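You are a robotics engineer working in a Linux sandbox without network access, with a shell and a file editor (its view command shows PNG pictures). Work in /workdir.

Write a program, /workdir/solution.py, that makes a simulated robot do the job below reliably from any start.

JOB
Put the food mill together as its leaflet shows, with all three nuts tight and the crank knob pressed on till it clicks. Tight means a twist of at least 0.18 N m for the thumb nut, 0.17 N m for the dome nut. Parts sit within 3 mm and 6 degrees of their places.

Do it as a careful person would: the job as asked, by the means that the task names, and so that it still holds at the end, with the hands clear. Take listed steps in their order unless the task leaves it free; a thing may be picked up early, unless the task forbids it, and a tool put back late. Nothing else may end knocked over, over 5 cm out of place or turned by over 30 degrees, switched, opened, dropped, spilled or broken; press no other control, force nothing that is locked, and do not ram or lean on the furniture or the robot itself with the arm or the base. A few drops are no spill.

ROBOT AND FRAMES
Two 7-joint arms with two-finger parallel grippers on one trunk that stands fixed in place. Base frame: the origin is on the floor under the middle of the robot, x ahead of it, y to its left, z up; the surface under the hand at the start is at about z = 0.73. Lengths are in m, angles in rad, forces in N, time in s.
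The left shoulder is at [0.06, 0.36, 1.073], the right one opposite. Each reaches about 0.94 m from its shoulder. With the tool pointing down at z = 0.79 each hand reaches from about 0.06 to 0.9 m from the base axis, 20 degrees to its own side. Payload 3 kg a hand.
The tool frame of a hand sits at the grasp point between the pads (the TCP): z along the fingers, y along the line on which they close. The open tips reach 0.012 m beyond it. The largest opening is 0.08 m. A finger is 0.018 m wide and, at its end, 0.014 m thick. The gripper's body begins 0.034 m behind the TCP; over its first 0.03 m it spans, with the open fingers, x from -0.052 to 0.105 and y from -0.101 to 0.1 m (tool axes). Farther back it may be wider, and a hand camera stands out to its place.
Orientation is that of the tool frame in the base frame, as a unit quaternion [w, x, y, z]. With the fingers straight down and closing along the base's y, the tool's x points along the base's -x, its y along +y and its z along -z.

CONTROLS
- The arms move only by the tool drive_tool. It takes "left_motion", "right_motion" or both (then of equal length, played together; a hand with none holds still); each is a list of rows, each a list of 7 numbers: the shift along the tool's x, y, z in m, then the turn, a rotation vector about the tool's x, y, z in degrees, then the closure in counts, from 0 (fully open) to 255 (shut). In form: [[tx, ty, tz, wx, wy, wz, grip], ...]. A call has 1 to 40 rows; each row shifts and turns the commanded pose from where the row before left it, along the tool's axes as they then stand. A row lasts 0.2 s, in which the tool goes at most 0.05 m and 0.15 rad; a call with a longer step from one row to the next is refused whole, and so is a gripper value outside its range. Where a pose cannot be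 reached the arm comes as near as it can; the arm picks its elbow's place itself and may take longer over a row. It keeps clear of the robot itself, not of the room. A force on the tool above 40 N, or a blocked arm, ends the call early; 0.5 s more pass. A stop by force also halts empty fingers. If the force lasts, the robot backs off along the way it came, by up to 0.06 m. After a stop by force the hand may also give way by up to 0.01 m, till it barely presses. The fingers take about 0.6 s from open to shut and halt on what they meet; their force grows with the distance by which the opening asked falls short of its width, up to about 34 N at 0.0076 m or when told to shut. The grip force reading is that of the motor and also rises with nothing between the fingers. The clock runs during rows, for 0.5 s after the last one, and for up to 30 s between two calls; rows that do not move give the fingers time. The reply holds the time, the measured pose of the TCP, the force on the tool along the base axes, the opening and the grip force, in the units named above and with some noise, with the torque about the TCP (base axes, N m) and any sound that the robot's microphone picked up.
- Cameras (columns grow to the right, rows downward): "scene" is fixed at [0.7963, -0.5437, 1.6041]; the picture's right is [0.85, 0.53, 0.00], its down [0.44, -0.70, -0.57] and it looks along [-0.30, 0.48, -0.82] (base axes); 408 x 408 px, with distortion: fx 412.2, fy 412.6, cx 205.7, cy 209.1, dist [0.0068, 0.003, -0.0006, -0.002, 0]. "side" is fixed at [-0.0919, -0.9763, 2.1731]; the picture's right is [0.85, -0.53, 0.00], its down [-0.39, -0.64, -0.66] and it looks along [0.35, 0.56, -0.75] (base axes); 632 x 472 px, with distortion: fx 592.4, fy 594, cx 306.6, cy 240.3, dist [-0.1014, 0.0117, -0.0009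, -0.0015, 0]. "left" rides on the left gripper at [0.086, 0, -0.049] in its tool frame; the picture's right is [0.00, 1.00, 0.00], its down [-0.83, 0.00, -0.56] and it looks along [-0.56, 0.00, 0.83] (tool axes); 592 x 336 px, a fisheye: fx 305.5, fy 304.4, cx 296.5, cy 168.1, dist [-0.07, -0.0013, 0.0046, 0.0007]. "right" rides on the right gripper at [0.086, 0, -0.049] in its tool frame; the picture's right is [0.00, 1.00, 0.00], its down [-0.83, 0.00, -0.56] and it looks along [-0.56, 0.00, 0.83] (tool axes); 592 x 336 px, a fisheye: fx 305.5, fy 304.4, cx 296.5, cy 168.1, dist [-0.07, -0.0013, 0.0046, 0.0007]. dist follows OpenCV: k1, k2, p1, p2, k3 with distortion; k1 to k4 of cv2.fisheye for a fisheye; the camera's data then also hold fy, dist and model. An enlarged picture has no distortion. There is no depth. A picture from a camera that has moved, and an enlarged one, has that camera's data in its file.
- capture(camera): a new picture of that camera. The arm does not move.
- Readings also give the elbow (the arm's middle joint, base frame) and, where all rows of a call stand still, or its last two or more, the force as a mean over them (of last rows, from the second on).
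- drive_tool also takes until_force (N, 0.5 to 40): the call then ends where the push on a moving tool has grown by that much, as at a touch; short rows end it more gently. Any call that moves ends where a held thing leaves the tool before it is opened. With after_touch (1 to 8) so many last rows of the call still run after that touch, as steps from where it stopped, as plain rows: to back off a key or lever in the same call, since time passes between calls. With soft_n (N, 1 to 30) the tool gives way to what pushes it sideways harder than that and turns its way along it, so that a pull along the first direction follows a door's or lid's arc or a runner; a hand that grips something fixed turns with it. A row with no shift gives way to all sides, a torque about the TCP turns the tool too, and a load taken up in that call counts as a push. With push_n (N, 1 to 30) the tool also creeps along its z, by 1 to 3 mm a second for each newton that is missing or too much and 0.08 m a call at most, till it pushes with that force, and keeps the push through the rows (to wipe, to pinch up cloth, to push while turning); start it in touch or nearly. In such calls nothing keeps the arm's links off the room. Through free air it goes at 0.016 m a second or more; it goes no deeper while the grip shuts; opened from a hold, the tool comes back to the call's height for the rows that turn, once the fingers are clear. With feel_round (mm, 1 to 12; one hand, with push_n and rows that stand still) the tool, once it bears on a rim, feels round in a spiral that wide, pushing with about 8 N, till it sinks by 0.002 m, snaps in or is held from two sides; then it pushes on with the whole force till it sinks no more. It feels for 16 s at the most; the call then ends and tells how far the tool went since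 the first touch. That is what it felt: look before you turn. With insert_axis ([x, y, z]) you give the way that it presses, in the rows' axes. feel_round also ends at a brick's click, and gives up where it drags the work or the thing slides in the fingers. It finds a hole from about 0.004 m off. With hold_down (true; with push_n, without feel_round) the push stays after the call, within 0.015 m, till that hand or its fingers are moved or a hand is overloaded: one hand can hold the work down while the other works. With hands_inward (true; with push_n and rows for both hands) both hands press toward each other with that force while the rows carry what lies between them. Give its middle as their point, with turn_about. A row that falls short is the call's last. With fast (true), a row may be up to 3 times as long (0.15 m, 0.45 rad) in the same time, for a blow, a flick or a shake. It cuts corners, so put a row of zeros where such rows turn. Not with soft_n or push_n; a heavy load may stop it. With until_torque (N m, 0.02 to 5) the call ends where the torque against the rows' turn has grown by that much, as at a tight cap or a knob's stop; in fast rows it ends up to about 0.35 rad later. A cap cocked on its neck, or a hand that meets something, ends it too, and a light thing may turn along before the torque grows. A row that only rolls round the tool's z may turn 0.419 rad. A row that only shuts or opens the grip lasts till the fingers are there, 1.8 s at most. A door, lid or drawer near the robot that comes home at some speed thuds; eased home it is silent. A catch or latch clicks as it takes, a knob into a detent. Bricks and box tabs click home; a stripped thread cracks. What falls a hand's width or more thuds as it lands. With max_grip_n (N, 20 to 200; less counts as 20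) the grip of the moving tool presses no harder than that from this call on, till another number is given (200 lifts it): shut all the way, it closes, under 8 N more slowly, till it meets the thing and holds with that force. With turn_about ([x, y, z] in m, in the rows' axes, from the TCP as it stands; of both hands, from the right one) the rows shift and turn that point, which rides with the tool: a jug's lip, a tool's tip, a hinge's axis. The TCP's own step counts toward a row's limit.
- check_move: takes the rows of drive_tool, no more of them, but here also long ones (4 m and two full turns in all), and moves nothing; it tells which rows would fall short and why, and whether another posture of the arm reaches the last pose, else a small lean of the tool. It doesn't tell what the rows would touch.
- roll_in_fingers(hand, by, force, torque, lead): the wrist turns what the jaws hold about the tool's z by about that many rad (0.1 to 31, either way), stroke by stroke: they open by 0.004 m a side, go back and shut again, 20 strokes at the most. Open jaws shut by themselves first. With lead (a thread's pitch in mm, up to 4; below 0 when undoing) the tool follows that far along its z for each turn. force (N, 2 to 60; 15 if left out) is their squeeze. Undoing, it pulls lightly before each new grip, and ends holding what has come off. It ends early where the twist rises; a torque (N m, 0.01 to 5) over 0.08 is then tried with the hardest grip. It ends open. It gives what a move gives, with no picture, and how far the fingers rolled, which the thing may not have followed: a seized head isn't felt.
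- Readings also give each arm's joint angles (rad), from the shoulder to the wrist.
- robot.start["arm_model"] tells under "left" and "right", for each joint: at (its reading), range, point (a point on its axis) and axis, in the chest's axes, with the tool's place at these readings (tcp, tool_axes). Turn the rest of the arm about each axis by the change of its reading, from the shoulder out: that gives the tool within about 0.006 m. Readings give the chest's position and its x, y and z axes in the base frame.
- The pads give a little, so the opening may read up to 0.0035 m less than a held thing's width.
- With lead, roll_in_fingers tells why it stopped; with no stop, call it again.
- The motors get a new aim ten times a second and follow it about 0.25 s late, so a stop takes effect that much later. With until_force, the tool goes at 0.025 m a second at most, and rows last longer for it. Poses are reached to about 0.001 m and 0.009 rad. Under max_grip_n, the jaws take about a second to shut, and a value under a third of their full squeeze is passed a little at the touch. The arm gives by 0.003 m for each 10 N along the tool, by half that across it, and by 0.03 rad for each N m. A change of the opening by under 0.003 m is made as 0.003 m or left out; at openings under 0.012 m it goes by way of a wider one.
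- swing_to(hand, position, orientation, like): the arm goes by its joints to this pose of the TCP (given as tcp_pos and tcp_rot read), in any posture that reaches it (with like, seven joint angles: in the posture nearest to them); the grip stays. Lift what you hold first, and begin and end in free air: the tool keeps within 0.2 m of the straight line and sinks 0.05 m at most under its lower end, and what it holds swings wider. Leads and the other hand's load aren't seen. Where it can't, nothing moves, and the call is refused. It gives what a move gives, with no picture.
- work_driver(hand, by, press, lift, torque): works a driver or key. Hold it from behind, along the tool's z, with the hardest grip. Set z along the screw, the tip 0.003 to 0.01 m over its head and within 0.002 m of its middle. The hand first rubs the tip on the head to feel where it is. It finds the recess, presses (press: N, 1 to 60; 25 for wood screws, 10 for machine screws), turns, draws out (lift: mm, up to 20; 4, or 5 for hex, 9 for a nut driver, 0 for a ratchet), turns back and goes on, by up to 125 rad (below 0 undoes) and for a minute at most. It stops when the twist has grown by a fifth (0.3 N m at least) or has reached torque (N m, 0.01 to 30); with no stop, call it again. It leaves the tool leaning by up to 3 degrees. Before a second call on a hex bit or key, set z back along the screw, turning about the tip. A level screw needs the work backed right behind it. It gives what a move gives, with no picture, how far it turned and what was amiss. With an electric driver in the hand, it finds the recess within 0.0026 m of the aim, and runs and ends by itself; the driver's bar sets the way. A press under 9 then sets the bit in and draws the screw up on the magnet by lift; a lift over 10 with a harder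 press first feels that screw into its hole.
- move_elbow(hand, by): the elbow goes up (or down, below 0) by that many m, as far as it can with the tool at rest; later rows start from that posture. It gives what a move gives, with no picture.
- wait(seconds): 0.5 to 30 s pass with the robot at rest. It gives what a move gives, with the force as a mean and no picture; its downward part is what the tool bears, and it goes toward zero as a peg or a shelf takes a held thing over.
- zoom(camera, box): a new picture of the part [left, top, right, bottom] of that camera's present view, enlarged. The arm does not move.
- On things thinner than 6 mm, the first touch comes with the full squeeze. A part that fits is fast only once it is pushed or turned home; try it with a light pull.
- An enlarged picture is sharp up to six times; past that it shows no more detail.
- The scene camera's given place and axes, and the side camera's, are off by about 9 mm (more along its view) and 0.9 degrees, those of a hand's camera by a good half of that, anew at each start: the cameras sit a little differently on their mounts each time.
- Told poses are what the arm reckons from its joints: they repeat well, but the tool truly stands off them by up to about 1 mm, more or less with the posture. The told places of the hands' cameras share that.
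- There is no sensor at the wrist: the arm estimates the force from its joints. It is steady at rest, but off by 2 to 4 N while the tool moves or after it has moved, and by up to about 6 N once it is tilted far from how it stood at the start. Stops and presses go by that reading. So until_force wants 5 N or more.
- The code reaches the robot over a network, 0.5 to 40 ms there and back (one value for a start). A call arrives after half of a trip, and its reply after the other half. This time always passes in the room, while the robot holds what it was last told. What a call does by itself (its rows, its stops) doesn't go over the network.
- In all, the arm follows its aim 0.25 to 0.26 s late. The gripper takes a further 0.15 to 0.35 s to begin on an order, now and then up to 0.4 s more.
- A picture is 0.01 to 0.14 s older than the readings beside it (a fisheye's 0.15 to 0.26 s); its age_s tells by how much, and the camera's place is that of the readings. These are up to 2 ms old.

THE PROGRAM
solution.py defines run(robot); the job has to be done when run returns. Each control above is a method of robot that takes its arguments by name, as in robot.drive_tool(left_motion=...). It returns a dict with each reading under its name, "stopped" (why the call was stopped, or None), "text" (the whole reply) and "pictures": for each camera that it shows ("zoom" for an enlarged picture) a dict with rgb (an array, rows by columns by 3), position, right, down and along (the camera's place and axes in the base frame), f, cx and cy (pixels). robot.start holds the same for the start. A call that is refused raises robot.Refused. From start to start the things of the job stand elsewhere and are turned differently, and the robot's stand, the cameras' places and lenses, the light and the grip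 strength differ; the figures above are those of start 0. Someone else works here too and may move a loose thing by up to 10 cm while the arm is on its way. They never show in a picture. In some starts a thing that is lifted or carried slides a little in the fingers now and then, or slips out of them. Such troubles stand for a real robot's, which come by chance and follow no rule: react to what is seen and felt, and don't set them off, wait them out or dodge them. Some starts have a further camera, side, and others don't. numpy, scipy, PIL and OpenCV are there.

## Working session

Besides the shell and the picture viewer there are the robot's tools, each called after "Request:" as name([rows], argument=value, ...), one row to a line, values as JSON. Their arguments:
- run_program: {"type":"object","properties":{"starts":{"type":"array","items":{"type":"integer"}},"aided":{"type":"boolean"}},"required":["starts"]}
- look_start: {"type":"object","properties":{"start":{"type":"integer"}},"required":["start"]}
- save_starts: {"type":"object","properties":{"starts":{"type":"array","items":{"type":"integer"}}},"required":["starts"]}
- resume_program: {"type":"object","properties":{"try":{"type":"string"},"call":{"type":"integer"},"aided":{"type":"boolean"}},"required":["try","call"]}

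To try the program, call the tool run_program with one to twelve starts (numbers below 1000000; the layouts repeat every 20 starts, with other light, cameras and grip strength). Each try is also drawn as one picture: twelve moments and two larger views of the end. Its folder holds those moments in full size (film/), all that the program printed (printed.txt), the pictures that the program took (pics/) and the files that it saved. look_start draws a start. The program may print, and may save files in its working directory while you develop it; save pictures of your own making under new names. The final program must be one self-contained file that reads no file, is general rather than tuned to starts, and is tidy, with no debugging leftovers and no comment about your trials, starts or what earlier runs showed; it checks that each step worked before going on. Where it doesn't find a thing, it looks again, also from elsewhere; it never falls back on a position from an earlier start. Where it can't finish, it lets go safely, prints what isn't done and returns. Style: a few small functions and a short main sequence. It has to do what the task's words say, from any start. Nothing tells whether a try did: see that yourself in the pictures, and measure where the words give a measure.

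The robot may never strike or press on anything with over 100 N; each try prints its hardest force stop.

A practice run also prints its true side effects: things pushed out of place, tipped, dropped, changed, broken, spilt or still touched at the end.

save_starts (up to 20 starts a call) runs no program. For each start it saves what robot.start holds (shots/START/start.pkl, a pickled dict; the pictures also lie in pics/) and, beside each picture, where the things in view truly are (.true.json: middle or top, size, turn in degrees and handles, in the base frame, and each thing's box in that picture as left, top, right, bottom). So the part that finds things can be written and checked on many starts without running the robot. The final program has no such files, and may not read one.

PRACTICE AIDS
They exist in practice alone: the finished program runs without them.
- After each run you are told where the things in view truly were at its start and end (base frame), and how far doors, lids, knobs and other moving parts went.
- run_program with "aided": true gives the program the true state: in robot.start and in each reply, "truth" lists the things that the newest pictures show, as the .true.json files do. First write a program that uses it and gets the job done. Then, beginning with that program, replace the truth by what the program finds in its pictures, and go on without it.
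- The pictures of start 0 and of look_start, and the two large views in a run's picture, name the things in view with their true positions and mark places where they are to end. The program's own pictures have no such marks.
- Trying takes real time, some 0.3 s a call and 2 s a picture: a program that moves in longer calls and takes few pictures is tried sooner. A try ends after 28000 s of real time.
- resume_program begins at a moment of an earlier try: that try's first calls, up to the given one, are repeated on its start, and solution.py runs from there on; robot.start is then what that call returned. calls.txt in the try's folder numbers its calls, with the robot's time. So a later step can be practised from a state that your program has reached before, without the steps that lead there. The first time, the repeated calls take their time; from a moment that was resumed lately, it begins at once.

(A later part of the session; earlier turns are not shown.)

Request:
run_program(starts=[16,2])

```text
start 16: the program ran to its end; ended at 2128 s after 768 calls; force stops 0; side effects: none; picture: runs/019_start16/film.png
truly, at the start (base frame, m): mill hopper middle [0.617, -0.28, 0.799], turned -91.0 degrees; sieve disc middle [0.675, 0.075, 0.757], turned 90.0 degrees; paddle rotor middle [0.675, -0.075, 0.797], turned -90.0 degrees; cross bar middle [0.575, 0.0, 0.751], turned -90.0 degrees; bearing bush middle [0.511, -0.097, 0.747], turned 50.0 degrees; crank arm middle [0.507, 0.142, 0.76], turned -111.0 degrees; thumb nut middle [0.426, 0.019, 0.747], turned -165.0 degrees; thumb nut middle [0.394, -0.063, 0.737], turned 76.0 degrees; dome nut middle [0.394, 0.116, 0.738], turned -53.0 degrees; crank knob middle [0.51, -0.045, 0.761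], turned 90.0 degrees; shaker beaker middle [0.63, 0.22, 0.796], turned -90.0 degrees; sealing ring middle [0.527, 0.225, 0.75], turned 90.0 degrees; shaker lid middle [0.527, 0.318, 0.766], turned 90.0 degrees; mixing wheel middle [0.442, 0.225, 0.754], turned 90.0 degrees; drying board middle [0.487, 0.27, 0.739], turned -90.0 degrees; mill parts board middle [0.58, 0.0, 0.744], turned -90.0 degrees
truly, at the end (base frame, m): mill hopper middle [0.618, -0.28, 0.799], turned -92.0 degrees; sieve disc middle [0.652, -0.281, 0.787], turned 85.0 degrees; paddle rotor middle [0.654, -0.282, 0.835], turned -96.0 degrees; cross bar middle [0.654, -0.282, 0.856], turned -92.0 degrees; bearing bush middle [0.655, -0.282, 0.861], turned 52.0 degrees; crank arm middle [0.69, -0.283, 0.882], turned -1.0 degrees; thumb nut middle [0.656, -0.181, 0.866], turned -145.0 degrees; thumb nut middle [0.65, -0.381, 0.866], turned 74.0 degrees; dome nut middle [0.657, -0.282, 0.887], turned -20.0 degrees; crank knob middle [0.726, -0.283, 0.896], turned 83.0 degrees; goat cheese round middle [0.417, 0.523, 0.748], turned 90.0 degrees; goat cheese round middle [0.417, 0.589, 0.748], turned 90.0 degrees; goat cheese round middle [0.417, 0.655, 0.748], turned 90.0 degrees; lamb patty middle [0.517, 0.557, 0.747], turned 90.0 degrees; tea towel middle [0.538, -0.579, 0.759], its own corners [[0.688, -0.533, 0.737], [0.55, -0.557, 0.737], [0.418, -0.653, 0.748], [0.509, -0.592, 0.788]], 19% lying open; spout cap middle [0.442, 0.31, 0.748], turned 90.0 degrees
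The crank knob is not yet right.
The crank knob is not yet right.
The crank knob is not yet right.
The crank knob is not yet right.
The crank knob is not yet right.
The crank knob is not yet right.
The crank knob is not yet right.
Giving up: the crank knob could not be fitted. Not fitted: crank knob

start 2: the program ran to its end; ended at 2341 s after 761 calls; force stops 0; side effects: none; picture: runs/019_start2/film.png
truly, at the start (base frame, m): mill hopper middle [0.561, -0.188, 0.799], turned -89.0 degrees; sieve disc middle [0.675, 0.175, 0.757], turned 90.0 degrees; paddle rotor middle [0.675, 0.025, 0.797], turned -90.0 degrees; cross bar middle [0.575, 0.1, 0.751], turned -90.0 degrees; bearing bush middle [0.517, -0.025, 0.747], turned -149.0 degrees; crank arm middle [0.507, 0.194, 0.763], turned -70.0 degrees; thumb nut middle [0.405, 0.22, 0.74], turned -83.0 degrees; thumb nut middle [0.426, 0.112, 0.747], turned -106.0 degrees; dome nut middle [0.434, 0.012, 0.748], turned 4.0 degrees; crank knob middle [0.51, 0.055, 0.761], turned 90.0 degrees; shaker beaker middle [0.63, 0.32, 0.796], turned -90.0 degrees; sealing ring middle [0.527, 0.325, 0.75], turned 90.0 degrees; mixing wheel middle [0.442, 0.325, 0.754], turned 90.0 degrees; mill parts board middle [0.58, 0.1, 0.744], turned -90.0 degrees; shaker lid middle [0.527, 0.418, 0.766], turned 90.0 degrees; drying board middle [0.487, 0.37, 0.739], turned -90.0 degrees
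truly, at the end (base frame, m): mill hopper middle [0.558, -0.183, 0.799], turned -103.0 degrees; sieve disc middle [0.592, -0.191, 0.787], turned 38.0 degrees; paddle rotor middle [0.59, -0.191, 0.837], turned -105.0 degrees; cross bar middle [0.593, -0.192, 0.856], turned -103.0 degrees; bearing bush middle [0.595, -0.192, 0.863], turned -172.0 degrees; crank arm middle [0.633, -0.198, 0.877], turned -9.0 degrees; thumb nut middle [0.57, -0.289, 0.866], turned -82.0 degrees; thumb nut middle [0.616, -0.094, 0.866], turned -77.0 degrees; dome nut middle [0.601, -0.193, 0.888], turned -90.0 degrees; crank knob middle [0.669, -0.204, 0.885], turned 74.0 degrees; spout cap middle [0.442, 0.41, 0.748], turned 90.0 degrees; goat cheese round middle [0.417, 0.623, 0.748], turned 90.0 degrees; shaker lid middle [0.527, 0.418, 0.766], turned 90.0 degrees; tea towel middle [0.538, -0.479, 0.759], its own corners [[0.687, -0.434, 0.737], [0.55, -0.457, 0.737], [0.418, -0.553, 0.748], [0.509, -0.492, 0.788]], 19% lying open; mixing wheel middle [0.442, 0.325, 0.754], turned 90.0 degrees; goat cheese round middle [0.417, 0.689, 0.748], turned 90.0 degrees
Trouble: the bearing bush has been moved.
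Trouble: the right hand did not get where it was sent.
The crank knob is not yet right.
The crank knob is not yet right.
The crank knob is not yet right.
The crank knob is not yet right.
The crank knob is not yet right.
The crank knob is not yet right.
The crank knob is not yet right.
Giving up: the crank knob could not be fitted. Not fitted: crank knob
```

```bash
cd /workdir; sed -n '/measure cross bar/,$p' runs/019_start16/log.txt | grep -v "rolled\|dump\|pregrasp\|at grasp\|hover" | cut -c1-200 | head -90; grep rolled runs/019_start16/log.txt | cut -c1-150 | sed -n '1,8p;$p'
```

```text
[317] measure cross bar [ 655.   -281.58  859.03]/[-1.6 -1.4 88.9] 0.94 [-0.02 -0.97 -0.2 ] [-0.02 -0.97 -0.2 ]/[-1.9  0.1 -0.1] #29
[317] sightings bearing bush [(0.82, 514, -97, 751), (0.59, 521, 173, 742), (0.55, 823, -151, 755), (0.47, 408, 1, 745)]
[356] inspect bearing bush [512.09 -96.73 747.21]/[-0.1  0.3 29.9] 0.99 tilt 0.26 #30
[356] plan fit right 1.07 0.61 0 (59.92 [-0.13  0.23  0.  ]) (-0.91 [-0. -0.  0.]) 0
[356] planned 31 5.53
[378] in hand bearing bush [512.03 -96.74 776.4 ]/[-0.8  0.5 29.9] 0.98 [-0.27  0.51 -0.07]/[0.3 0.6 0. ] 24.00 #33
[382] in hand bearing bush [ 653.83 -280.13  915.32]/[  0.1  -0.2 -30.9] 0.98 [ 0.21 -0.01 -0.02]/[-0.1  0.2  0. ] 24.00 #34
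[390] stopped right [ 653.5 -280.4  872.5]/[  1.4 179.1   0.5] stopped in row 23 (right hand): the force on the tool changed by as much as was asked; the
[390] down [-1.32  0.63  0.19]/[ 0.1 -0.1  0.2]
[391] in hand bearing bush [ 659.97 -280.81  856.78]/[  0.4  -2.  -30.9] 0.67 [-6.3  -0.26  3.73]/[-0.  -1.9 -0. ] 23.80 #36
[391] off [ 5.93  0.83 -3.44] [ 4.72  3.69 -3.44]/[ 1.  -1.8  0.1]
[396] in hand bearing bush [ 647.4  -281.79  917.98]/[ -0.6   2.9 -30.8] 0.95 [ 5.96  0.25 -3.99]/[-0.  3.  0.] 23.80 #37
[404] down [-0.74  0.61  0.03]/[-0.1  0.  -0.1]
[404] in hand bearing bush [ 658.06 -280.87  858.11]/[ -0.1  -1.1 -31. ] 0.71 [-4.06 -0.09  2.28]/[ 0.3 -1.1 -0. ] 23.80 #39
[404] off [ 4.03  0.73 -2.12] [ 3.12  2.65 -2.12]/[ 0.2 -1.1 -0.1]
[416] mill [ 654.04 -281.47  730.33]/[-0.  -0.  -0.9] 0.79 #40
[416] measure bearing bush [ 654.63 -281.65  860.93]/[ 0.5 -0.6 -0.9] 0.97 [ 0.6  -0.17  0.6 ] [ 0.6  -0.17  0.6 ]/[ 0.5 -0.6  0. ] #41
[416] sightings thumb nut [(0.95, 427, 19, 746), (0.93, 396, -63, 737), (0.46, 219, -352, 740), (0.44, 233, -230, 752)]
[436] inspect thumb nut [427.07  19.56 747.63]/[ -2.5   1.5 117.4] 0.74 tilt 2.46 #42
[436] plan fit right 3.05 2.99 0 (-2.59 [-2.18 -1.13  0.  ]) (29.10 [-0. -0.  0.]) 0
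[436] planned 43 5.33
[458] in hand thumb nut [426.64  19.98 776.06]/[ -0.4   0.5 117.4] 0.92 [-0.66  0.47  0.55]/[-1.6  1.2 -0. ] 25.30 #45
[464] in hand thumb nut [ 654.93 -181.43  898.78]/[  0.1   0.7 148.9] 0.95 [ 0.14 -0.08 -0.23]/[ 0.   0.8 -0. ] 25.30 #46
[468] stopped right [ 654.7 -180.4  880.9]/[-45.1 172.4  -1.4] stopped in row 7 (right hand): the force on the tool changed by as much as was asked; the 
[468] down [ 0.84 -0.81  5.25]/[ 0.2 -0.3  0.3]
[469] in hand thumb nut [ 655.26 -180.39  872.27]/[  0.4   1.  149. ] 0.91 [ 0.07  0.11 -0.2 ]/[ 0.4  0.5 -0. ] 25.30 #48
[469] off [-0.37  1.09  5.44] [ 0.87 -0.76  5.44]/[ 0.8 -0.1 -0.1]
[638] last 0.91 None
[647] mill [ 654.41 -281.23  730.32]/[-0.  -0.  -0.8] 0.79 #49
[647] measure thumb nut [ 655.93 -181.68  866.9 ]/[-1.5 -0.5 -0.8] 0.71 [ 0.14 -0.44  0.08] [ 0.14 -0.44  0.08]/[-1.5 -0.5 -0. ] #50
[647] sightings thumb nut [(0.93, 396, -63, 737), (0.46, 219, -352, 740), (0.44, 233, -230, 752), (0.39, 511, -46, 773)]
[666] inspect thumb nut [395.07 -62.9  737.57]/[-1.8  2.3 75.9] 0.80 tilt 2.73 #51
[666] plan fit right 4.61 4.39 0 (-14.06 [-2.65  0.66  0.  ]) (-0.80 [-0. -0.  0.]) 0
[666] planned 52 3.45
[687] in hand thumb nut [395.44 -61.71 766.09]/[ 0.7 -0.  75.9] 0.85 [-0.29 -0.01  0.45]/[-3.2  0.5 -0. ] 25.30 #54
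[693] in hand thumb nut [ 654.68 -381.12  896.09]/[-0.1 -1.4 89.3] 0.89 [-0.46 -0.36  0.51]/[-0.7 -1.   0.1] 25.30 #55
[698] stopped right [ 653.1 -380.3  882.6]/[  -1.3 -179.2    5.7] stopped in row 7 (right hand): the force on the tool changed by as much as was asked; the 
[698] down [ 0.35 -0.26  4.77]/[ 0.1 -0.   0. ]
[698] in hand thumb nut [ 653.37 -380.9   871.3 ]/[-0.1 -1.3 89.2] 0.87 [ 0.1  -0.16  0.3 ]/[-0.8 -1.   0.1] 25.50 #57
[698] off [0.34 0.33 4.48] [ 0.33 -0.34  4.48]/[-0.9 -0.8  0. ]
[875] last 0.91 None
[884] mill [ 653.55 -282.61  730.34]/[-0.  -0.  -1.6] 0.82 #58
[884] measure thumb nut [ 650.24 -382.4   867.17]/[-1.8 -0.7 -1.6] 0.83 [-0.6   0.15  0.33] [-0.6   0.15  0.33]/[-1.8 -0.7  0. ] #59
[893] mill [ 653.54 -282.47  730.32]/[-0.  -0.  -1.6] 0.80 #60
[893] measure paddle rotor [ 654.48 -283.17  832.46]/[-0.2  0.1 88.2] 0.84 [-0.29 -1.36  0.14] [-0.29 -1.36  0.14]/[-0.1  0.1 -0.3] #61
[893] sightings crank arm [(0.85, 507, 141, 754), (0.45, 738, 52, 769), (0.2, 578, 156, 732)]
[927] inspect crank arm [508.51 141.58 755.58]/[  -4.1   -6.5 -111.3] 0.95 tilt 6.56 #62
[927] plan fit right 10.69 6.45 0 (68.52 [-6.56 -0.22  0.  ]) (178.16 [-0.15 -0.06  0.  ]) 0
[927] planned 63 2.75
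[945] in hand crank arm [507.94 141.93 784.89]/[  -4.    -6.5 -111.5] 0.93 [ 0.16  0.34 -0.03]/[ 0.1 -0.   0.1] 20.50 #65
[951] in hand crank arm [ 685.23 -283.99  918.85]/[-0.5 -0.1 -1.9] 0.88 [-0.03  0.05 -0.03]/[-0.2 -0.  -0.1] 20.50 #66
[956] stopped right [ 660.7 -282.1  883.3]/[179.8  -2.7   0.2] stopped in row 13 (right hand): the force on the tool changed by as much as was asked; the
[956] down [ 0.28  1.06 -0.14]/[-0. -0. -0.]
[957] in hand crank arm [ 687.89 -283.08  878.02]/[-0.   0.5 -1.8] 0.86 [ 0.21 -0.06  0.06]/[ 0.2 -0.6 -0. ] 20.50 #68
[957] off [ 0.44  1.05 -0.17] [ 0.44  1.05 -0.48]/[ 0.1  0.5 -0. ]
[972] mill [ 653.56 -282.69  730.29]/[-0.  -0.  -1.6] 0.77 #69
[972] measure paddle rotor [ 654.63 -283.5   832.52]/[ 0.4  0.7 88.1] 0.60 [-0.4  -1.5   0.23] [-0.4  -1.5   0.23]/[ 0.7  0.2 -0.3] #70
[972] measure crank arm [ 688.78 -283.8   876.42]/[-0.2  6.7 -1.3] 0.89 [0.76 0.34 1.76] [ 0.58  0.68 -1.66]/[-0.1  6.   0.6] #71
[988] mill [ 653.55 -282.57  730.34]/[-0.  -0.  -1.6] 0.80 #72
[988] measure paddle rotor [ 654.62 -283.42  832.83]/[ 0.4  0.6 88.1] 0.80 [-0.44 -1.49  0.49] [-0.44 -1.49  0.49]/[ 0.6  0.2 -0.3] #73
[988] sightings dome nut [(0.93, 395, 116, 737)]
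[1005] inspect dome nut [395.3  116.02 738.59]/[   1.8    0.5 -151.6] 0.88 tilt 1.38 #74
[1005] plan fit right 2.89 2.78 0 (-16.60 [ 0.66 -1.22  0.  ]) (13.12 [-0.15  0.64  0.  ]) 0
[1005] planned 75 2.86
[1022] stopped right [395.9 116.1 743.4]/[ 26.  177.1   1.3] stopped in row 13 (right hand): the force on the tool changed by as much as was asked; the
[1026] in hand dome nut [394.74 116.41 768.32]/[   1.4   -1.1 -151.6] 0.98 [ 0.41  0.32 -0.32]/[ 1.3 -0.3  0. ] 23.20 #77
[1032] in hand dome nut [ 656.11 -283.07  916.87]/[  -0.2   -0.1 -122.2] 0.96 [-0.19 -0.22  0.37]/[-0.1 -0.5 -0. ] 23.20 #78
[1036] stopped right [ 656.5 -282.8  898.1]/[  20.6 -176.7   -1.6] stopped in row 5 (right hand): the force on the tool changed by as much as was asked; the 
[1036] down [-0.36  0.05  5.36]/[-0.3 -0.2  0.3]
[1037] in hand dome nut [ 655.   -282.98  893.01]/[  -0.7    0.1 -121.6] 0.92 [ 0.54  0.24 -0.31]/[ 0.2 -0.4 -0. ] 23.20 #80
[1037] off [-0.3   0.27  5.69] [-0.08 -0.4   5.69]/[ 0.1 -0.   0.3]
[1608] last 0.91 None
[1636] mill [ 653.51 -282.79  730.19]/[-0.  -0.  -1.6] 0.78 #81
[1636] measure paddle rotor [ 654.14 -284.33  831.77]/[ 0.2  0.2 83.8] 0.73 [-1.14 -1.08 -0.42] [-1.14 -1.08 -0.42]/[ 0.2 -0.  -4.6] #82
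[1636] measure dome nut [ 655.24 -283.49  886.58]/[ 0.2 -0.7 -6.2] 0.76 [0.77 0.97 0.32] [0.77 0.97 0.32]/[ 0.3 -0.9  0. ] #83
[1650] mill [ 653.53 -282.74  730.19]/[-0.  -0.  -1.6] 0.79 #84
[1650] measure crank arm [ 688.3  -283.86  878.14]/[ 0.2  0.7 -0.1] 0.86 [0.89 0.59 0.75] [0.7  4.1  0.52]/[0.1 0.4 6.1] #85
[1650] sightings crank knob [(0.95, 511, -46, 762), (0.41, 224, -225, 751), (0.39, 202, 436, 755), (0.37, 199, 375, 754)]
[1671] inspect crank knob [511.54 -45.21 761.45]/[   0.4    0.  -176.5] 0.99 tilt 0.25 #86
[1671] plan fit right 0.27 0.23 0 (48.55 [ 0.02 -0.25  0.  ]) (14.94 [0.19 0.65 0.  ]) 0
[1671] planned 87 4.12
[1691] in hand crank knob [511.35 -45.02 790.58]/[   1.     0.4 -176.4] 1.00 [0.44 0.65 0.21]/[ 0.1 -0.5  0. ] 26.70 #89
[1696] in hand crank knob [ 724.48 -284.9   938.53]/[  1.1  -0.4 149.8] 0.94 [-0.24 -0.14  0.15]/[-0.2  0.1 -0. ] 26.70 #90
[1702] down [-0.31 -0.6  -0.7 ]/[ 0.2  0.2 -0. ]
[1703] in hand crank knob [ 723.75 -283.49  898.09]/[  0.9   0.6 149.9] 0.95 [ 0.07  0.18 -0.06]/[ 0.1  0.2 -0. ] 26.70 #92
[1703] off [ 0.42  0.47 -0.65] [-0.13 -0.61 -0.65]/[ 0.4  0.1 -0. ]
[1704] pressed 12 [ 725.2 -283.5  915.9]/[  23.4 -178.1    0.4] 
[1706] HEARD snap
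[1706] pressed 18 [ 725.9 -283.2  914.8]/[  23.4 -178.2    0.4] snap
[1719] mill [ 653.49 -282.82  730.19]/[-0.  -0.  -1.6] 0.77 #93
[527] rolled 14.99 [-0.71  0.98 -2.93] None
[585] rolled 29.98 [-0.31  0.98 -2.23] None
[628] rolled 38.01 [-0.31  1.08 -1.13] the twist at the wrist rose to the torque asked for
[758] rolled 14.99 [-2.02  0.02 -2.32] None
[815] rolled 29.98 [-2.32 -0.38 -3.92] None
[865] rolled 37.63 [-2.82 -0.18 -1.22] the twist at the wrist rose to the torque asked for
[1091] rolled 0.99 [ 3.6  -0.14  2.68] None
[1099] rolled 1.99 [ 0.7  -2.54  0.48] None
[1598] rolled 43.15 [-2.3  -1.44 -0.42] the twist at the wrist rose to the torque asked for
```

View /workdir/runs/019_start2/film.png

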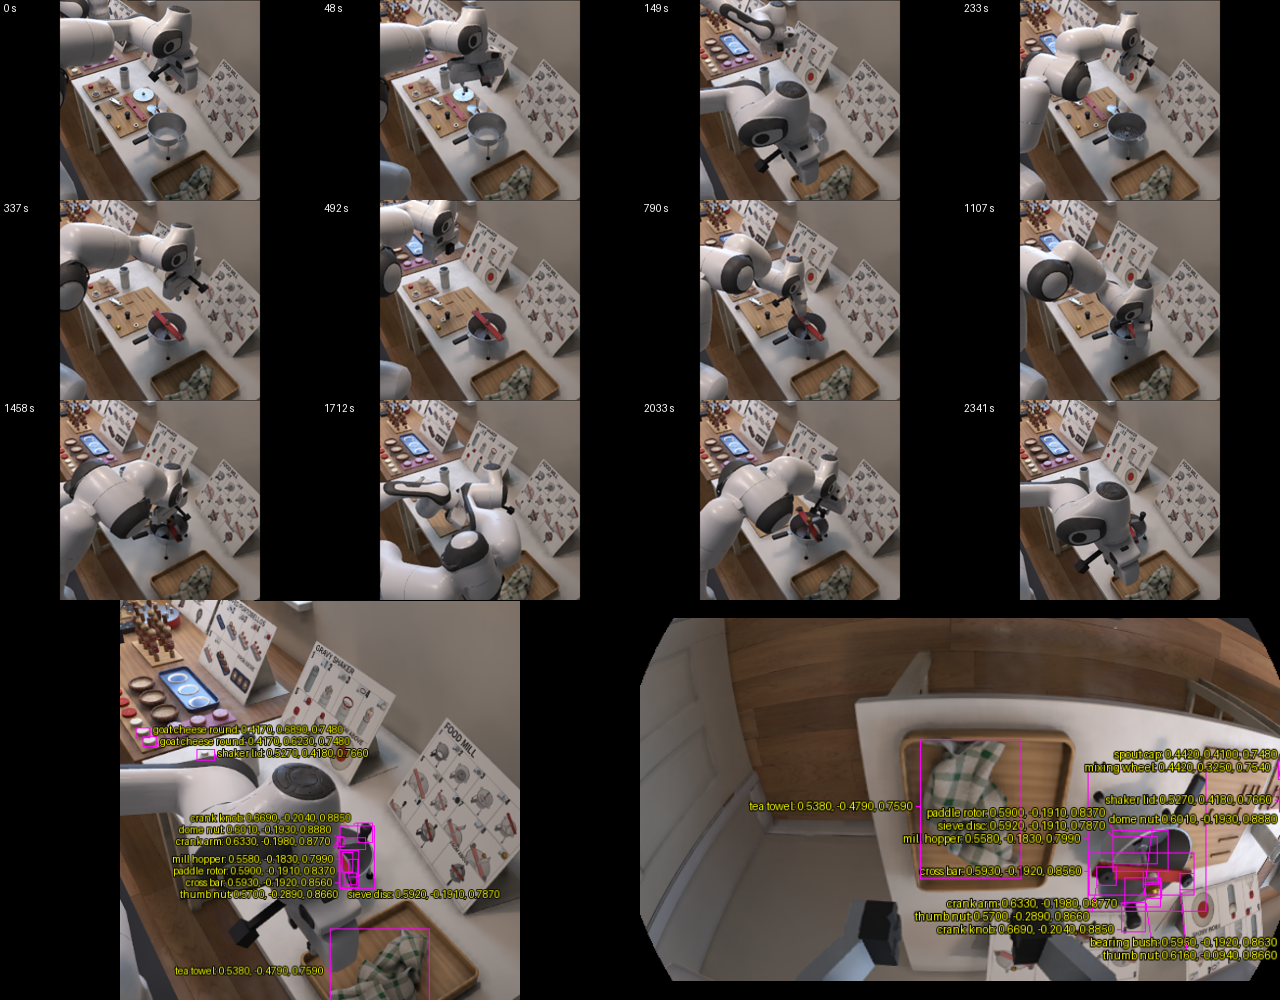

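```bash
cd /workdir && sed -n '/HEARD snap/,$p' runs/019_start16/log.txt | cut -c1-200 | head -22; echo; grep -v "rolled\|dump\|at grasp\|planned" runs/019_start2/log.txt | cut -c1-190 | sed -n '/plan.*right.*/,$p' | grep -n "TROUBLE\|travel\|plan \|measure\|mill\|pressed\|HEARD\|last\|felt\|off\|pregrasp bear" | head -75
```

```text
[1706] HEARD snap
[1706] pressed 18 [ 725.9 -283.2  914.8]/[  23.4 -178.2    0.4] snap
[1719] mill [ 653.49 -282.82  730.19]/[-0.  -0.  -1.6] 0.77 #93
[1719] measure crank arm [ 687.02 -284.08  877.83]/[ 1.6  1.1 -1.5] 0.59 [-0.42  1.16  0.72] [-0.53  3.83  0.19]/[1.5 1.  4.6] #94
[1719] measure crank knob [ 725.01 -284.13  896.85]/[-0.2  2.4 -1.5] 0.94 [ 2.78  1.49 -1.24] [ 2.78  1.49 -1.24]/[-1.8  1.2  0. ] #95
[1732] mill [ 653.51 -282.68  730.25]/[-0.  -0.  -1.6] 0.79 #96
[1732] measure crank arm [ 687.91 -284.19  878.69]/[ 1.4  2.6 -0.8] 0.60 [0.54 0.58 2.37] [0.36 3.68 1.01]/[1.2 2.4 5.4] #97
[1745] inspect crank knob [ 724.77 -283.82  896.62]/[ 0.1  2.4 -3.9] 0.97 tilt 2.40 #98
[1745] plan fit right 0.92 0.86 0 (11.10 [0.16 2.39 0.  ]) (14.18 [1.44 2.59 0.  ]) 0
[1745] planned 99 2.49
[1754] pregrasp crank knob [ 724.7  -283.74  896.28]/[ -0.3   2.6 -10.7] 0.95 [-0.07  0.08 -0.34] [-0.61 -0.02  0.46] #100
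[1759] at grasp [-0.64  0.18 -0.26]/[ 0.   0.3 -0.1]
[1763] in hand crank knob [ 724.17 -283.97  926.75]/[-0.2  1.4 -4. ] 0.93 [ 0.45  0.25 -0.27]/[ 0.4 -0.7  0. ] 26.70 #101
[1766] in hand crank knob [ 725.18 -286.08  938.21]/[ 2.1  1.9 -0.9] 0.95 [ 0.22  0.08 -0.03]/[-0.1 -0.7 -0. ] 26.70 #102
[1766] hover [ 653.1  -282.65  729.69]/[-0.  -0.  -1.4] 0.81 [-0.4   0.02 -0.56]/[-0.  -0.   0.1] #103
[1772] down [ 0.68  0.56 -1.43]/[-0.  -0.   0.1]
[1773] in hand crank knob [ 724.18 -284.73  896.7 ]/[ 1.4  2.1 -0.7] 0.96 [ 0.23  0.05 -0.07]/[ 0.3 -0.5  0. ] 26.70 #104
[1773] off [ 0.62  0.44 -1.37] [ 0.62  0.44 -1.37]/[-0.  -0.5  0.1]
[1774] pressed 12 [ 727.5 -284.8  914.6]/[  22.2 -174.7   -2.8] 
[1775] pressed 18 [ 728.2 -284.4  914.1]/[  22.3 -175.    -2.8] 
[1777] pressed 24 [ 728.7 -284.1  913.6]/[  22.3 -175.4   -3. ] 
[1778] pressed 30 [ 728.9 -283.8  912.3]/[  22.3 -175.5   -3. ] 

1:[205] plan fit right 0.45 0.36 0 (29.11 [-0.08  0.09  0.  ]) (31.37 [ 0. -0.  0.]) 0
8:[262] off [ 0.11 -1.23 -1.44] [ 0.11 -1.23 -1.44]/[ 0.2  0.2 -0.5]
9:[274] mill [ 596.3  -187.58  729.62]/[-0.   0.   1.3] 0.81 #18
10:[274] measure sieve disc [ 595.51 -187.66  780.62]/[-0.   0.   1.3] 0.55 [-0.79 -0.06 -0.  ] [-0.79 -0.06 -0.  ]/[-0.  0. -0.] #19
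11:[274] measure paddle rotor [ 597.45 -187.29  830.59]/[ 0.   0.2 91. ] 0.85 [ 0.32 -1.94 -1.03] [ 0.32 -1.94 -1.03]/[ 0.1  0.1 -0.3] #20
14:[292] plan fit right 2.85 1.19 0 (89.85 [-0.01  0.28  0.  ]) (91.31 [-0.  0.  0.]) 0
21:[323] off [ 0.9  -0.75 -0.22] [ 0.9  -0.75 -0.22]/[-1.8 -0.2 -0.2]
22:[337] mill [ 596.39 -187.75  729.67]/[-0.   0.   1.3] 0.70 #28
23:[337] measure cross bar [ 597.21 -187.4   857.05]/[-1.2 -1.2 91.1] 0.89 [ 0.33 -0.83 -1.62] [ 0.33 -0.83 -1.62]/[-1.5  0.  -0.2] #29
26:[376] plan fit right 4.08 3.85 0 (-11.25 [-1.48  0.29  0.  ]) (31.35 [-0.  0.  0.]) 0
27:[393] pregrasp bearing bush [516.6  -25.08 745.97]/[-1.   1.5 78.5] 0.31 [-0.02 -0.01 -0.03] [-2.49 -0.02  3.61] #32
28:[393] TROUBLE the bearing bush has been moved
32:[502] plan fit right 1.94 1.71 0 (48.43 [0.87 0.29 0.  ]) (31.35 [-0.  0.  0.]) 0
33:[515] pregrasp bearing bush [478.15  45.18 746.16]/[  0.2   0.7 -70.6] 0.96 [0.04 0.15 0.12] [-0.13 -0.19  0.37] #37
40:[537] off [ 1.04  1.59 -0.06] [-1.59  1.04 -0.06]/[1.6 1.1 0.3]
41:[549] mill [ 596.08 -187.74  729.64]/[-0.   0.   1.3] 0.83 #42
42:[549] measure bearing bush [ 597.03 -187.31  858.93]/[ 0.6 -0.5  1.3] 0.94 [ 0.95  0.41 -0.72] [ 0.95  0.41 -0.72]/[ 0.6 -0.5 -0. ] #43
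45:[570] plan fit right 2.50 2.36 0 (23.92 [-1.67 -0.74  0.  ]) (31.34 [-0.  0.  0.]) 0
48:[596] HEARD thud
50:[596] travel right [563.8 -52.3 954.8]/[-47.  172.4  -1.6] [593.4  -87.89 904.71]/[-48.5 171.6  -1.8]
51:[596] TROUBLE the right hand did not get where it was sent
55:[691] plan fit right 5.69 5.55 0 (-52.62 [-1.99 -0.26  0.  ]) (31.34 [-0.  0.  0.]) 0
63:[731] off [0.55 0.99 4.76] [-0.55 -0.99  4.76]/[ 0.4 -0.9  0.2]
64:[908] last 0.91 None
65:[918] mill [ 595.52 -186.3   729.67]/[-0.   0.   0.8] 0.75 #57
66:[918] measure thumb nut [591.77 -86.05 864.92]/[-1.6 -0.   0.8] 0.74 [-2.35  0.3  -1.24] [-2.35  0.3  -1.24]/[-1.6  0.   0. ] #58
69:[938] plan fit right 15.24 15.19 0 (-11.90 [  1.42 -26.26   0.  ]) (15.80 [-0.  0.  0.]) 0
76:[986] felt [ 0.3  -3.68  5.27]/[ 0.  -0.4 -1.7]
78:[987] off [-0.43  3.44  5.39] [-1.35 -3.2   5.39]/[ 1.3  2.1 -1.7]
79:[1172] last 0.91 None
80:[1181] mill [ 604.95 -189.48  729.67]/[-0.   0.  -8.6] 0.82 #66
81:[1181] measure thumb nut [ 590.14 -288.34  865.07]/[-3.5  1.2 -8.6] 0.77 [ 0.07  0.04 -1.11] [ 0.07  0.04 -1.11]/[-3.6  0.9  0. ] #67
82:[1190] mill [ 604.89 -189.63  729.63]/[-0.   0.  -8.6] 0.84 #68
83:[1190] measure paddle rotor [ 605.8  -189.16  830.48]/[ 0.1  0.3 81.1] 0.79 [ 0.66 -1.61 -1.14] [ 0.66 -1.61 -1.14]/[ 0.2  0.1 -0.3] #69
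86:[1225] plan fit right 14.83 11.23 0 (109.52 [0.12 0.12 0.  ]) (171.14 [-0.11  0.25  0.  ]) 0
94:[1256] off [0.77 0.52 0.69] [0.77 0.29 0.63]/[-0.4  0.1 -0.4]
95:[1270] mill [ 604.83 -189.33  729.67]/[-0.   0.  -8.6] 0.81 #77
96:[1270] measure paddle rotor [ 605.76 -189.09  830.96]/[ 0.4  0.8 80.6] 0.62 [ 0.44 -1.67 -0.71] [ 0.44 -1.67 -0.71]/[ 0.7  0.3 -0.8] #78
97:[1270] measure crank arm [ 639.6  -194.17  874.7 ]/[ 0.4  6.5 -8.6] 0.87 [ 0.84 -0.19  1.48] [ 0.67  0.25 -1.83]/[0.2 5.7 0.8] #79
98:[1288] mill [ 604.97 -189.5   729.63]/[-0.   0.  -8.6] 0.83 #80
99:[1288] measure paddle rotor [ 605.84 -189.31  830.94]/[ 0.4  0.7 80.4] 0.76 [ 0.37 -1.62 -0.69] [ 0.37 -1.62 -0.69]/[ 0.7  0.3 -1. ] #81
102:[1305] plan fit right 8.43 8.25 0 (53.33 [-1.49 -2.    0.  ]) (20.44 [-0.15  0.76  0.  ]) 0
110:[1337] off [0.56 0.27 6.39] [-0.04 -0.62  6.39]/[-0.5  1.  -0.3]
111:[1940] last 0.91 None
112:[1968] mill [ 605.08 -189.71  729.72]/[-0.   0.  -8.6] 0.85 #89
113:[1968] measure paddle rotor [ 605.02 -191.13  831.03]/[ 0.   0.6 76.9] 0.72 [-1.36 -0.93 -0.69] [-1.36 -0.93 -0.69]/[ 0.4  0.4 -4.5] #90
114:[1968] measure dome nut [ 605.56 -190.93  886.17]/[  0.9  -2.3 -13.1] 0.71 [ 0.1  -0.1   0.64] [ 0.1  -0.1   0.64]/[ 1.6 -2.6  0. ] #91
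115:[1982] mill [ 604.86 -189.64  729.67]/[-0.   0.  -8.6] 0.83 #92
116:[1982] measure crank arm [ 638.38 -194.72  877.77]/[ 0.3  0.8 -6.3] 0.82 [ 0.45 -0.2   1.27] [0.22 3.69 1.05]/[0.6 0.4 6.8] #93
119:[2001] plan fit right 0.11 0.08 0 (53.60 [0.05 0.07 0.  ]) (23.65 [0.3 0.8 0. ]) 0
126:[2034] off [ 1.47  0.03 -1.02] [ 0.7   1.29 -1.02]/[ 0.3 -0.1  0.1]
127:[2035] pressed 12 [ 676.7 -198.1  913.6]/[  37.2 -176.    -1.1] 
128:[2036] HEARD snap
129:[2036] pressed 18 [ 677.9 -198.1  912.9]/[  37.  -175.9   -1.4] snap
130:[2050] mill [ 605.06 -189.77  729.62]/[-0.   0.  -8.6] 0.80 #101
131:[2050] measure crank arm [ 640.25 -195.2   878.21]/[ 0.5 -0.1 -8.8] 0.58 [2.01 1.26 1.25] [1.92 3.72 1.55]/[ 1.  -0.5  4.3] #102
132:[2050] measure crank knob [ 676.7  -198.6   895.09]/[-0.2  2.7 -8.8] 0.94 [ 1.77  2.37 -4.2 ] [ 1.77  2.37 -4.2 ]/[-0.9  2.8  0. ] #103
133:[2080] mill [ 604.82 -189.82  729.64]/[-0.   0.  -8.6] 0.82 #104
134:[2080] measure crank arm [ 640.28 -195.55  877.66]/[ 0.8  0.8 -9.1] 0.59 [2.34 1.19 1.23] [2.25 3.5  0.99]/[1.2 0.5 4. ] #105
135:[2080] measure crank knob [ 676.26 -200.    895.4 ]/[ 0.3  2.4 -9.1] 0.94 [ 1.16  1.55 -2.76] [ 1.16  1.55 -2.76]/[-0.6  1.6  0. ] #106
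136:[2111] mill [ 604.94 -189.79  729.63]/[-0.   0.  -8.6] 0.81 #107
137:[2111] measure crank arm [ 640.31 -196.11  877.32]/[  1.2   0.3 -10.8] 0.60 [2.33 1.58 0.65] [2.31 2.9  0.64]/[1.5 0.  2.3] #108
138:[2111] measure crank knob [ 676.02 -201.58  895.52]/[  0.4   2.1 -10.8] 0.95 [ 1.16  1.68 -2.56] [ 1.16  1.68 -2.56]/[-0.9  1.7  0. ] #109
139:[2142] mill [ 605.   -189.8   729.57]/[-0.   0.  -8.6] 0.80 #110
140:[2142] measure crank arm [ 638.39 -197.29  879.49]/[  1.1  -0.8 -12.2] 0.58 [0.63 0.81 2.25] [0.62 1.3  2.84]/[ 1.6 -1.   0.9] #111
141:[2142] measure crank knob [ 675.77 -202.8   895.48]/[  0.3   2.  -12.2] 0.94 [ 3.08  2.85 -5.48] [ 3.08  2.85 -5.48]/[-1.1  2.6  0. ] #112
142:[2155] mill [ 604.93 -189.64  729.66]/[-0.   0.  -8.6] 0.80 #113
143:[2155] measure crank arm [ 639.78 -196.88  878.46]/[  1.4  -1.4 -12.5] 0.60 [2.01 1.56 0.83] [2.   1.87 1.74]/[ 2.  -1.6  0.6] #114
145:[2168] plan fit right 1.19 1.02 0 (16.52 [0.45 1.88 0.  ]) (17.48 [ 1.26 -1.51  0.  ]) 0
152:[2197] off [ 0.03  0.35 -1.92] [ 0.03  0.35 -1.92]/[-0.9  1.2 -0. ]
153:[2198] pressed 12 [ 675.6 -204.6  915. ]/[-27.  176.3   1.1] 
154:[2200] pressed 18 [ 677.1 -204.9  913.4]/[-26.7 176.    1.1] 
155:[2201] pressed 24 [ 677.9 -204.9  912.7]/[-26.8 175.7   1.1] 
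156:[2202] pressed 30 [ 678.5 -204.3  912.1]/[-27.  175.5   0.7] 
157:[2204] pressed 30 [ 678.5 -204.1  912.1]/[-27.  175.5   0.7] 
```

```bash
cd /workdir && awk -F'[][]' '$2>=590 && $2<=1181' runs/019_start2/log.txt | cut -c1-190 | grep -v "dump\|planned\|sightings"; awk -F'[][]' '$2>=2204' runs/019_start2/log.txt | cut -c1-170 | grep "measure crank\|pressed 30\|in hand" | head -20
```

```text
[592] in hand thumb nut [425.1  112.47 776.23]/[  0.6   1.4 113.9] 0.86 [-0.29  0.85 -0.03]/[-1.6  1.2  0. ] 25.30 #47
[596] HEARD thud
[596] stopped right [563.8 -52.3 954.8]/[-47.  172.4  -1.6] stopped in row 12 (right hand): the held thing left the tool; the commanded pose is now th
[596] travel right [563.8 -52.3 954.8]/[-47.  172.4  -1.6] [593.4  -87.89 904.71]/[-48.5 171.6  -1.8]
[596] TROUBLE the right hand did not get where it was sent
[608] inspect thumb nut [406.65 124.04 744.06]/[-141.1    4.   108.5] 0.38 tilt 104.85 #48
[691] inspect thumb nut [539.22 -24.9  746.21]/[-1.7  1.5 97.4] 0.81 tilt 2.01 #50
[691] plan fit right 5.69 5.55 0 (-52.62 [-1.99 -0.26  0.  ]) (31.34 [-0.  0.  0.]) 0
[710] pregrasp thumb nut [539.09 -24.62 746.12]/[-0.   0.5 93.2] 0.81 [-0.13  0.28 -0.09] [-0.18  0.01  0.01] #52
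[716] at grasp [-0.28 -0.14 -0.48]/[ 0.  -0.3 -0.2]
[720] in hand thumb nut [539.75 -25.47 776.05]/[ 0.9 -0.3 97.4] 0.92 [-1.09 -0.38  0.22]/[-1.1  2.6  0. ] 24.90 #53
[725] in hand thumb nut [593.56 -87.72 895.99]/[   0.5   -0.4 -178.9] 0.92 [-0.08  0.19  0.18]/[ 0.6 -0.2 -0. ] 24.90 #54
[725] hover [ 595.57 -187.42  728.98]/[0.  0.  0.9] 0.80 [-0.51  0.34 -0.66]/[ 0.  -0.  -0.4] #55
[730] stopped right [593.2 -87.4 880.4]/[-48.4 170.5   0.5] stopped in row 8 (right hand): the force on the tool changed by as much as was asked; the 
[730] down [-0.28 -0.82  4.44]/[-0.1 -0.   0.2]
[731] in hand thumb nut [594.26 -86.77 870.91]/[  -1.3   -0.6 -178.4] 0.86 [-0.5   0.01 -0.31]/[-0.  1. -0.] 24.60 #56
[731] off [0.55 0.99 4.76] [-0.55 -0.99  4.76]/[ 0.4 -0.9  0.2]
[790] rolled 14.99 [-1.04  1.07 -1.24] None
[848] rolled 29.98 [-1.84  1.47 -1.54] None
[890] rolled 37.21 [-2.14  1.37 -1.24] the twist at the wrist rose to the torque asked for
[908] last 0.91 None
[918] mill [ 595.52 -186.3   729.67]/[-0.   0.   0.8] 0.75 #57
[918] measure thumb nut [591.77 -86.05 864.92]/[-1.6 -0.   0.8] 0.74 [-2.35  0.3  -1.24] [-2.35  0.3  -1.24]/[-1.6  0.   0. ] #58
[938] inspect thumb nut [405.33 219.69 738.72]/[  40.3    1.1 -172.3] 0.77 tilt 26.30 #59
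[938] plan fit right 15.24 15.19 0 (-11.90 [  1.42 -26.26   0.  ]) (15.80 [-0.  0.  0.]) 0
[949] pregrasp thumb nut [405.22 219.54 738.62]/[  29.8  -12.2 -128.5] 0.73 [-0.11 -0.15 -0.1 ] [ 0.06  0.21 -0.16] #61
[954] at grasp [ 0.1   0.71 -1.54]/[ 0.1  0.4 -0. ]
[958] in hand thumb nut [408.22 219.06 766.34]/[  40.2    1.  -172.6] 0.85 [-1.58  0.67  1.13]/[0.6 0.1 0. ] 24.20 #62
[965] in hand thumb nut [ 595.11 -286.26  900.13]/[  -1.6    0.1 -149.1] 0.84 [ 0.5  -0.   -0.53]/[-0.5  1.3  0. ] 24.20 #63
[965] hover [ 595.72 -186.49  728.55]/[-0.   0.   2.1] 0.82 [ 0.19 -0.19 -1.12]/[-0.   0.   1.3] #64
[969] stopped right [ 596.2 -286.4  886. ]/[-24.5 177.3   0.4] stopped in row 5 (right hand): the force on the tool changed by as much as was asked; the 
[969] down [-0.46  0.03  8.68]/[-0.2  0.  -0. ]
[986] felt [ 0.3  -3.68  5.27]/[ 0.  -0.4 -1.7]
[987] in hand thumb nut [ 596.44 -282.86  871.55]/[   3.2   -0.9 -150.8] 0.84 [-1.48  0.04  0.08]/[ 0.6 -2.5 -0. ] 24.20 #65
[987] off [-0.43  3.44  5.39] [-1.35 -3.2   5.39]/[ 1.3  2.1 -1.7]
[1048] rolled 14.99 [-3.21  1.09 -1.57] None
[1108] rolled 29.98 [-5.61 -0.51 -2.07] None
[1153] rolled 38.19 [-6.11 -1.31 -1.77] the twist at the wrist rose to the torque asked for
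[1172] last 0.91 None
[1181] mill [ 604.95 -189.48  729.67]/[-0.   0.  -8.6] 0.82 #66
[1181] measure thumb nut [ 590.14 -288.34  865.07]/[-3.5  1.2 -8.6] 0.77 [ 0.07  0.04 -1.11] [ 0.07  0.04 -1.11]/[-3.6  0.9  0. ] #67
[2204] pressed 30 [ 678.5 -204.1  912.1]/[-27.  175.5   0.7] 
[2218] measure crank arm [ 639.94 -198.13  878.06]/[  1.1   0.1 -12.8] 0.61 [2.38 0.51 1.25] [2.38 0.68 1.36]/[ 1.6 -0.2  0.3] #123
[2218] measure crank knob [ 675.99 -204.32  894.89]/[  0.3   3.  -12.8] 0.93 [ 1.67  2.29 -4.09] [ 1.67  2.29 -4.09]/[-1.2  2.8  0. ] #124
[2241] pressed 30 [ 676.9 -204.1  917.1]/[-22.4 177.4   1.3] 
[2243] pressed 30 [ 677.2 -203.9  916.4]/[-22.2 177.5   1.1] 
[2256] measure crank arm [ 640.8  -197.57  878.77]/[  1.1  -0.4 -12. ] 0.60 [2.21 0.73 1.69] [2.21 1.36 2.09]/[ 1.6 -0.7  1.1] #126
[2256] measure crank knob [ 676.89 -202.87  894.83]/[ -0.4   4.8 -11.9] 0.88 [ 1.69  2.65 -5.19] [ 1.69  2.65 -5.19]/[-2.1  5.   0. ] #127
[2269] measure crank arm [ 641.08 -197.21  877.82]/[  0.8   0.7 -11.5] 0.60 [2.55 0.88 1.33] [2.53 1.81 1.12]/[1.2 0.4 1.6] #129
[2302] in hand crank knob [ 676.68 -202.44  924.16]/[  0.1   2.1 -10.7] 0.94 [ 0.09  0.29 -0.09]/[ 0.2 -1.   0. ] 26.60 #133
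[2305] in hand crank knob [ 679.27 -203.07  935.98]/[  6.5 -15.2  17.9] 0.65 [ 2.24 -0.13  3.42]/[ -3.  -16.6  -0.1] 26.80 #134
[2311] in hand crank knob [ 675.45 -203.44  908.64]/[ 5.8 -0.1 18.3] 0.97 [ 0.59 -0.54 -1.5 ]/[-4.6 -1.  -1.4] 26.80 #136
[2316] pressed 30 [ 680.  -204.3  888.8]/[  26.2 -160.7    6.1] 
[2318] pressed 30 [ 684.3 -203.5  879.6]/[  26.1 -161.4    6.6] 
[2332] measure crank arm [ 626.99 -199.24  876.63]/[  2.5   9.5 -11.3] 0.54 [2.37 0.82 5.18] [ 1.61  5.55 -0.09]/[1.3 9.3 8.2] #138
[2332] measure crank knob [ 669.03 -204.47  884.49]/[  0.9  13.9 -11. ] 0.91 [ 5.54  3.42 -6.27] [ 5.54  3.42 -6.27]/[-2.1  4.3  0. ] #139
```

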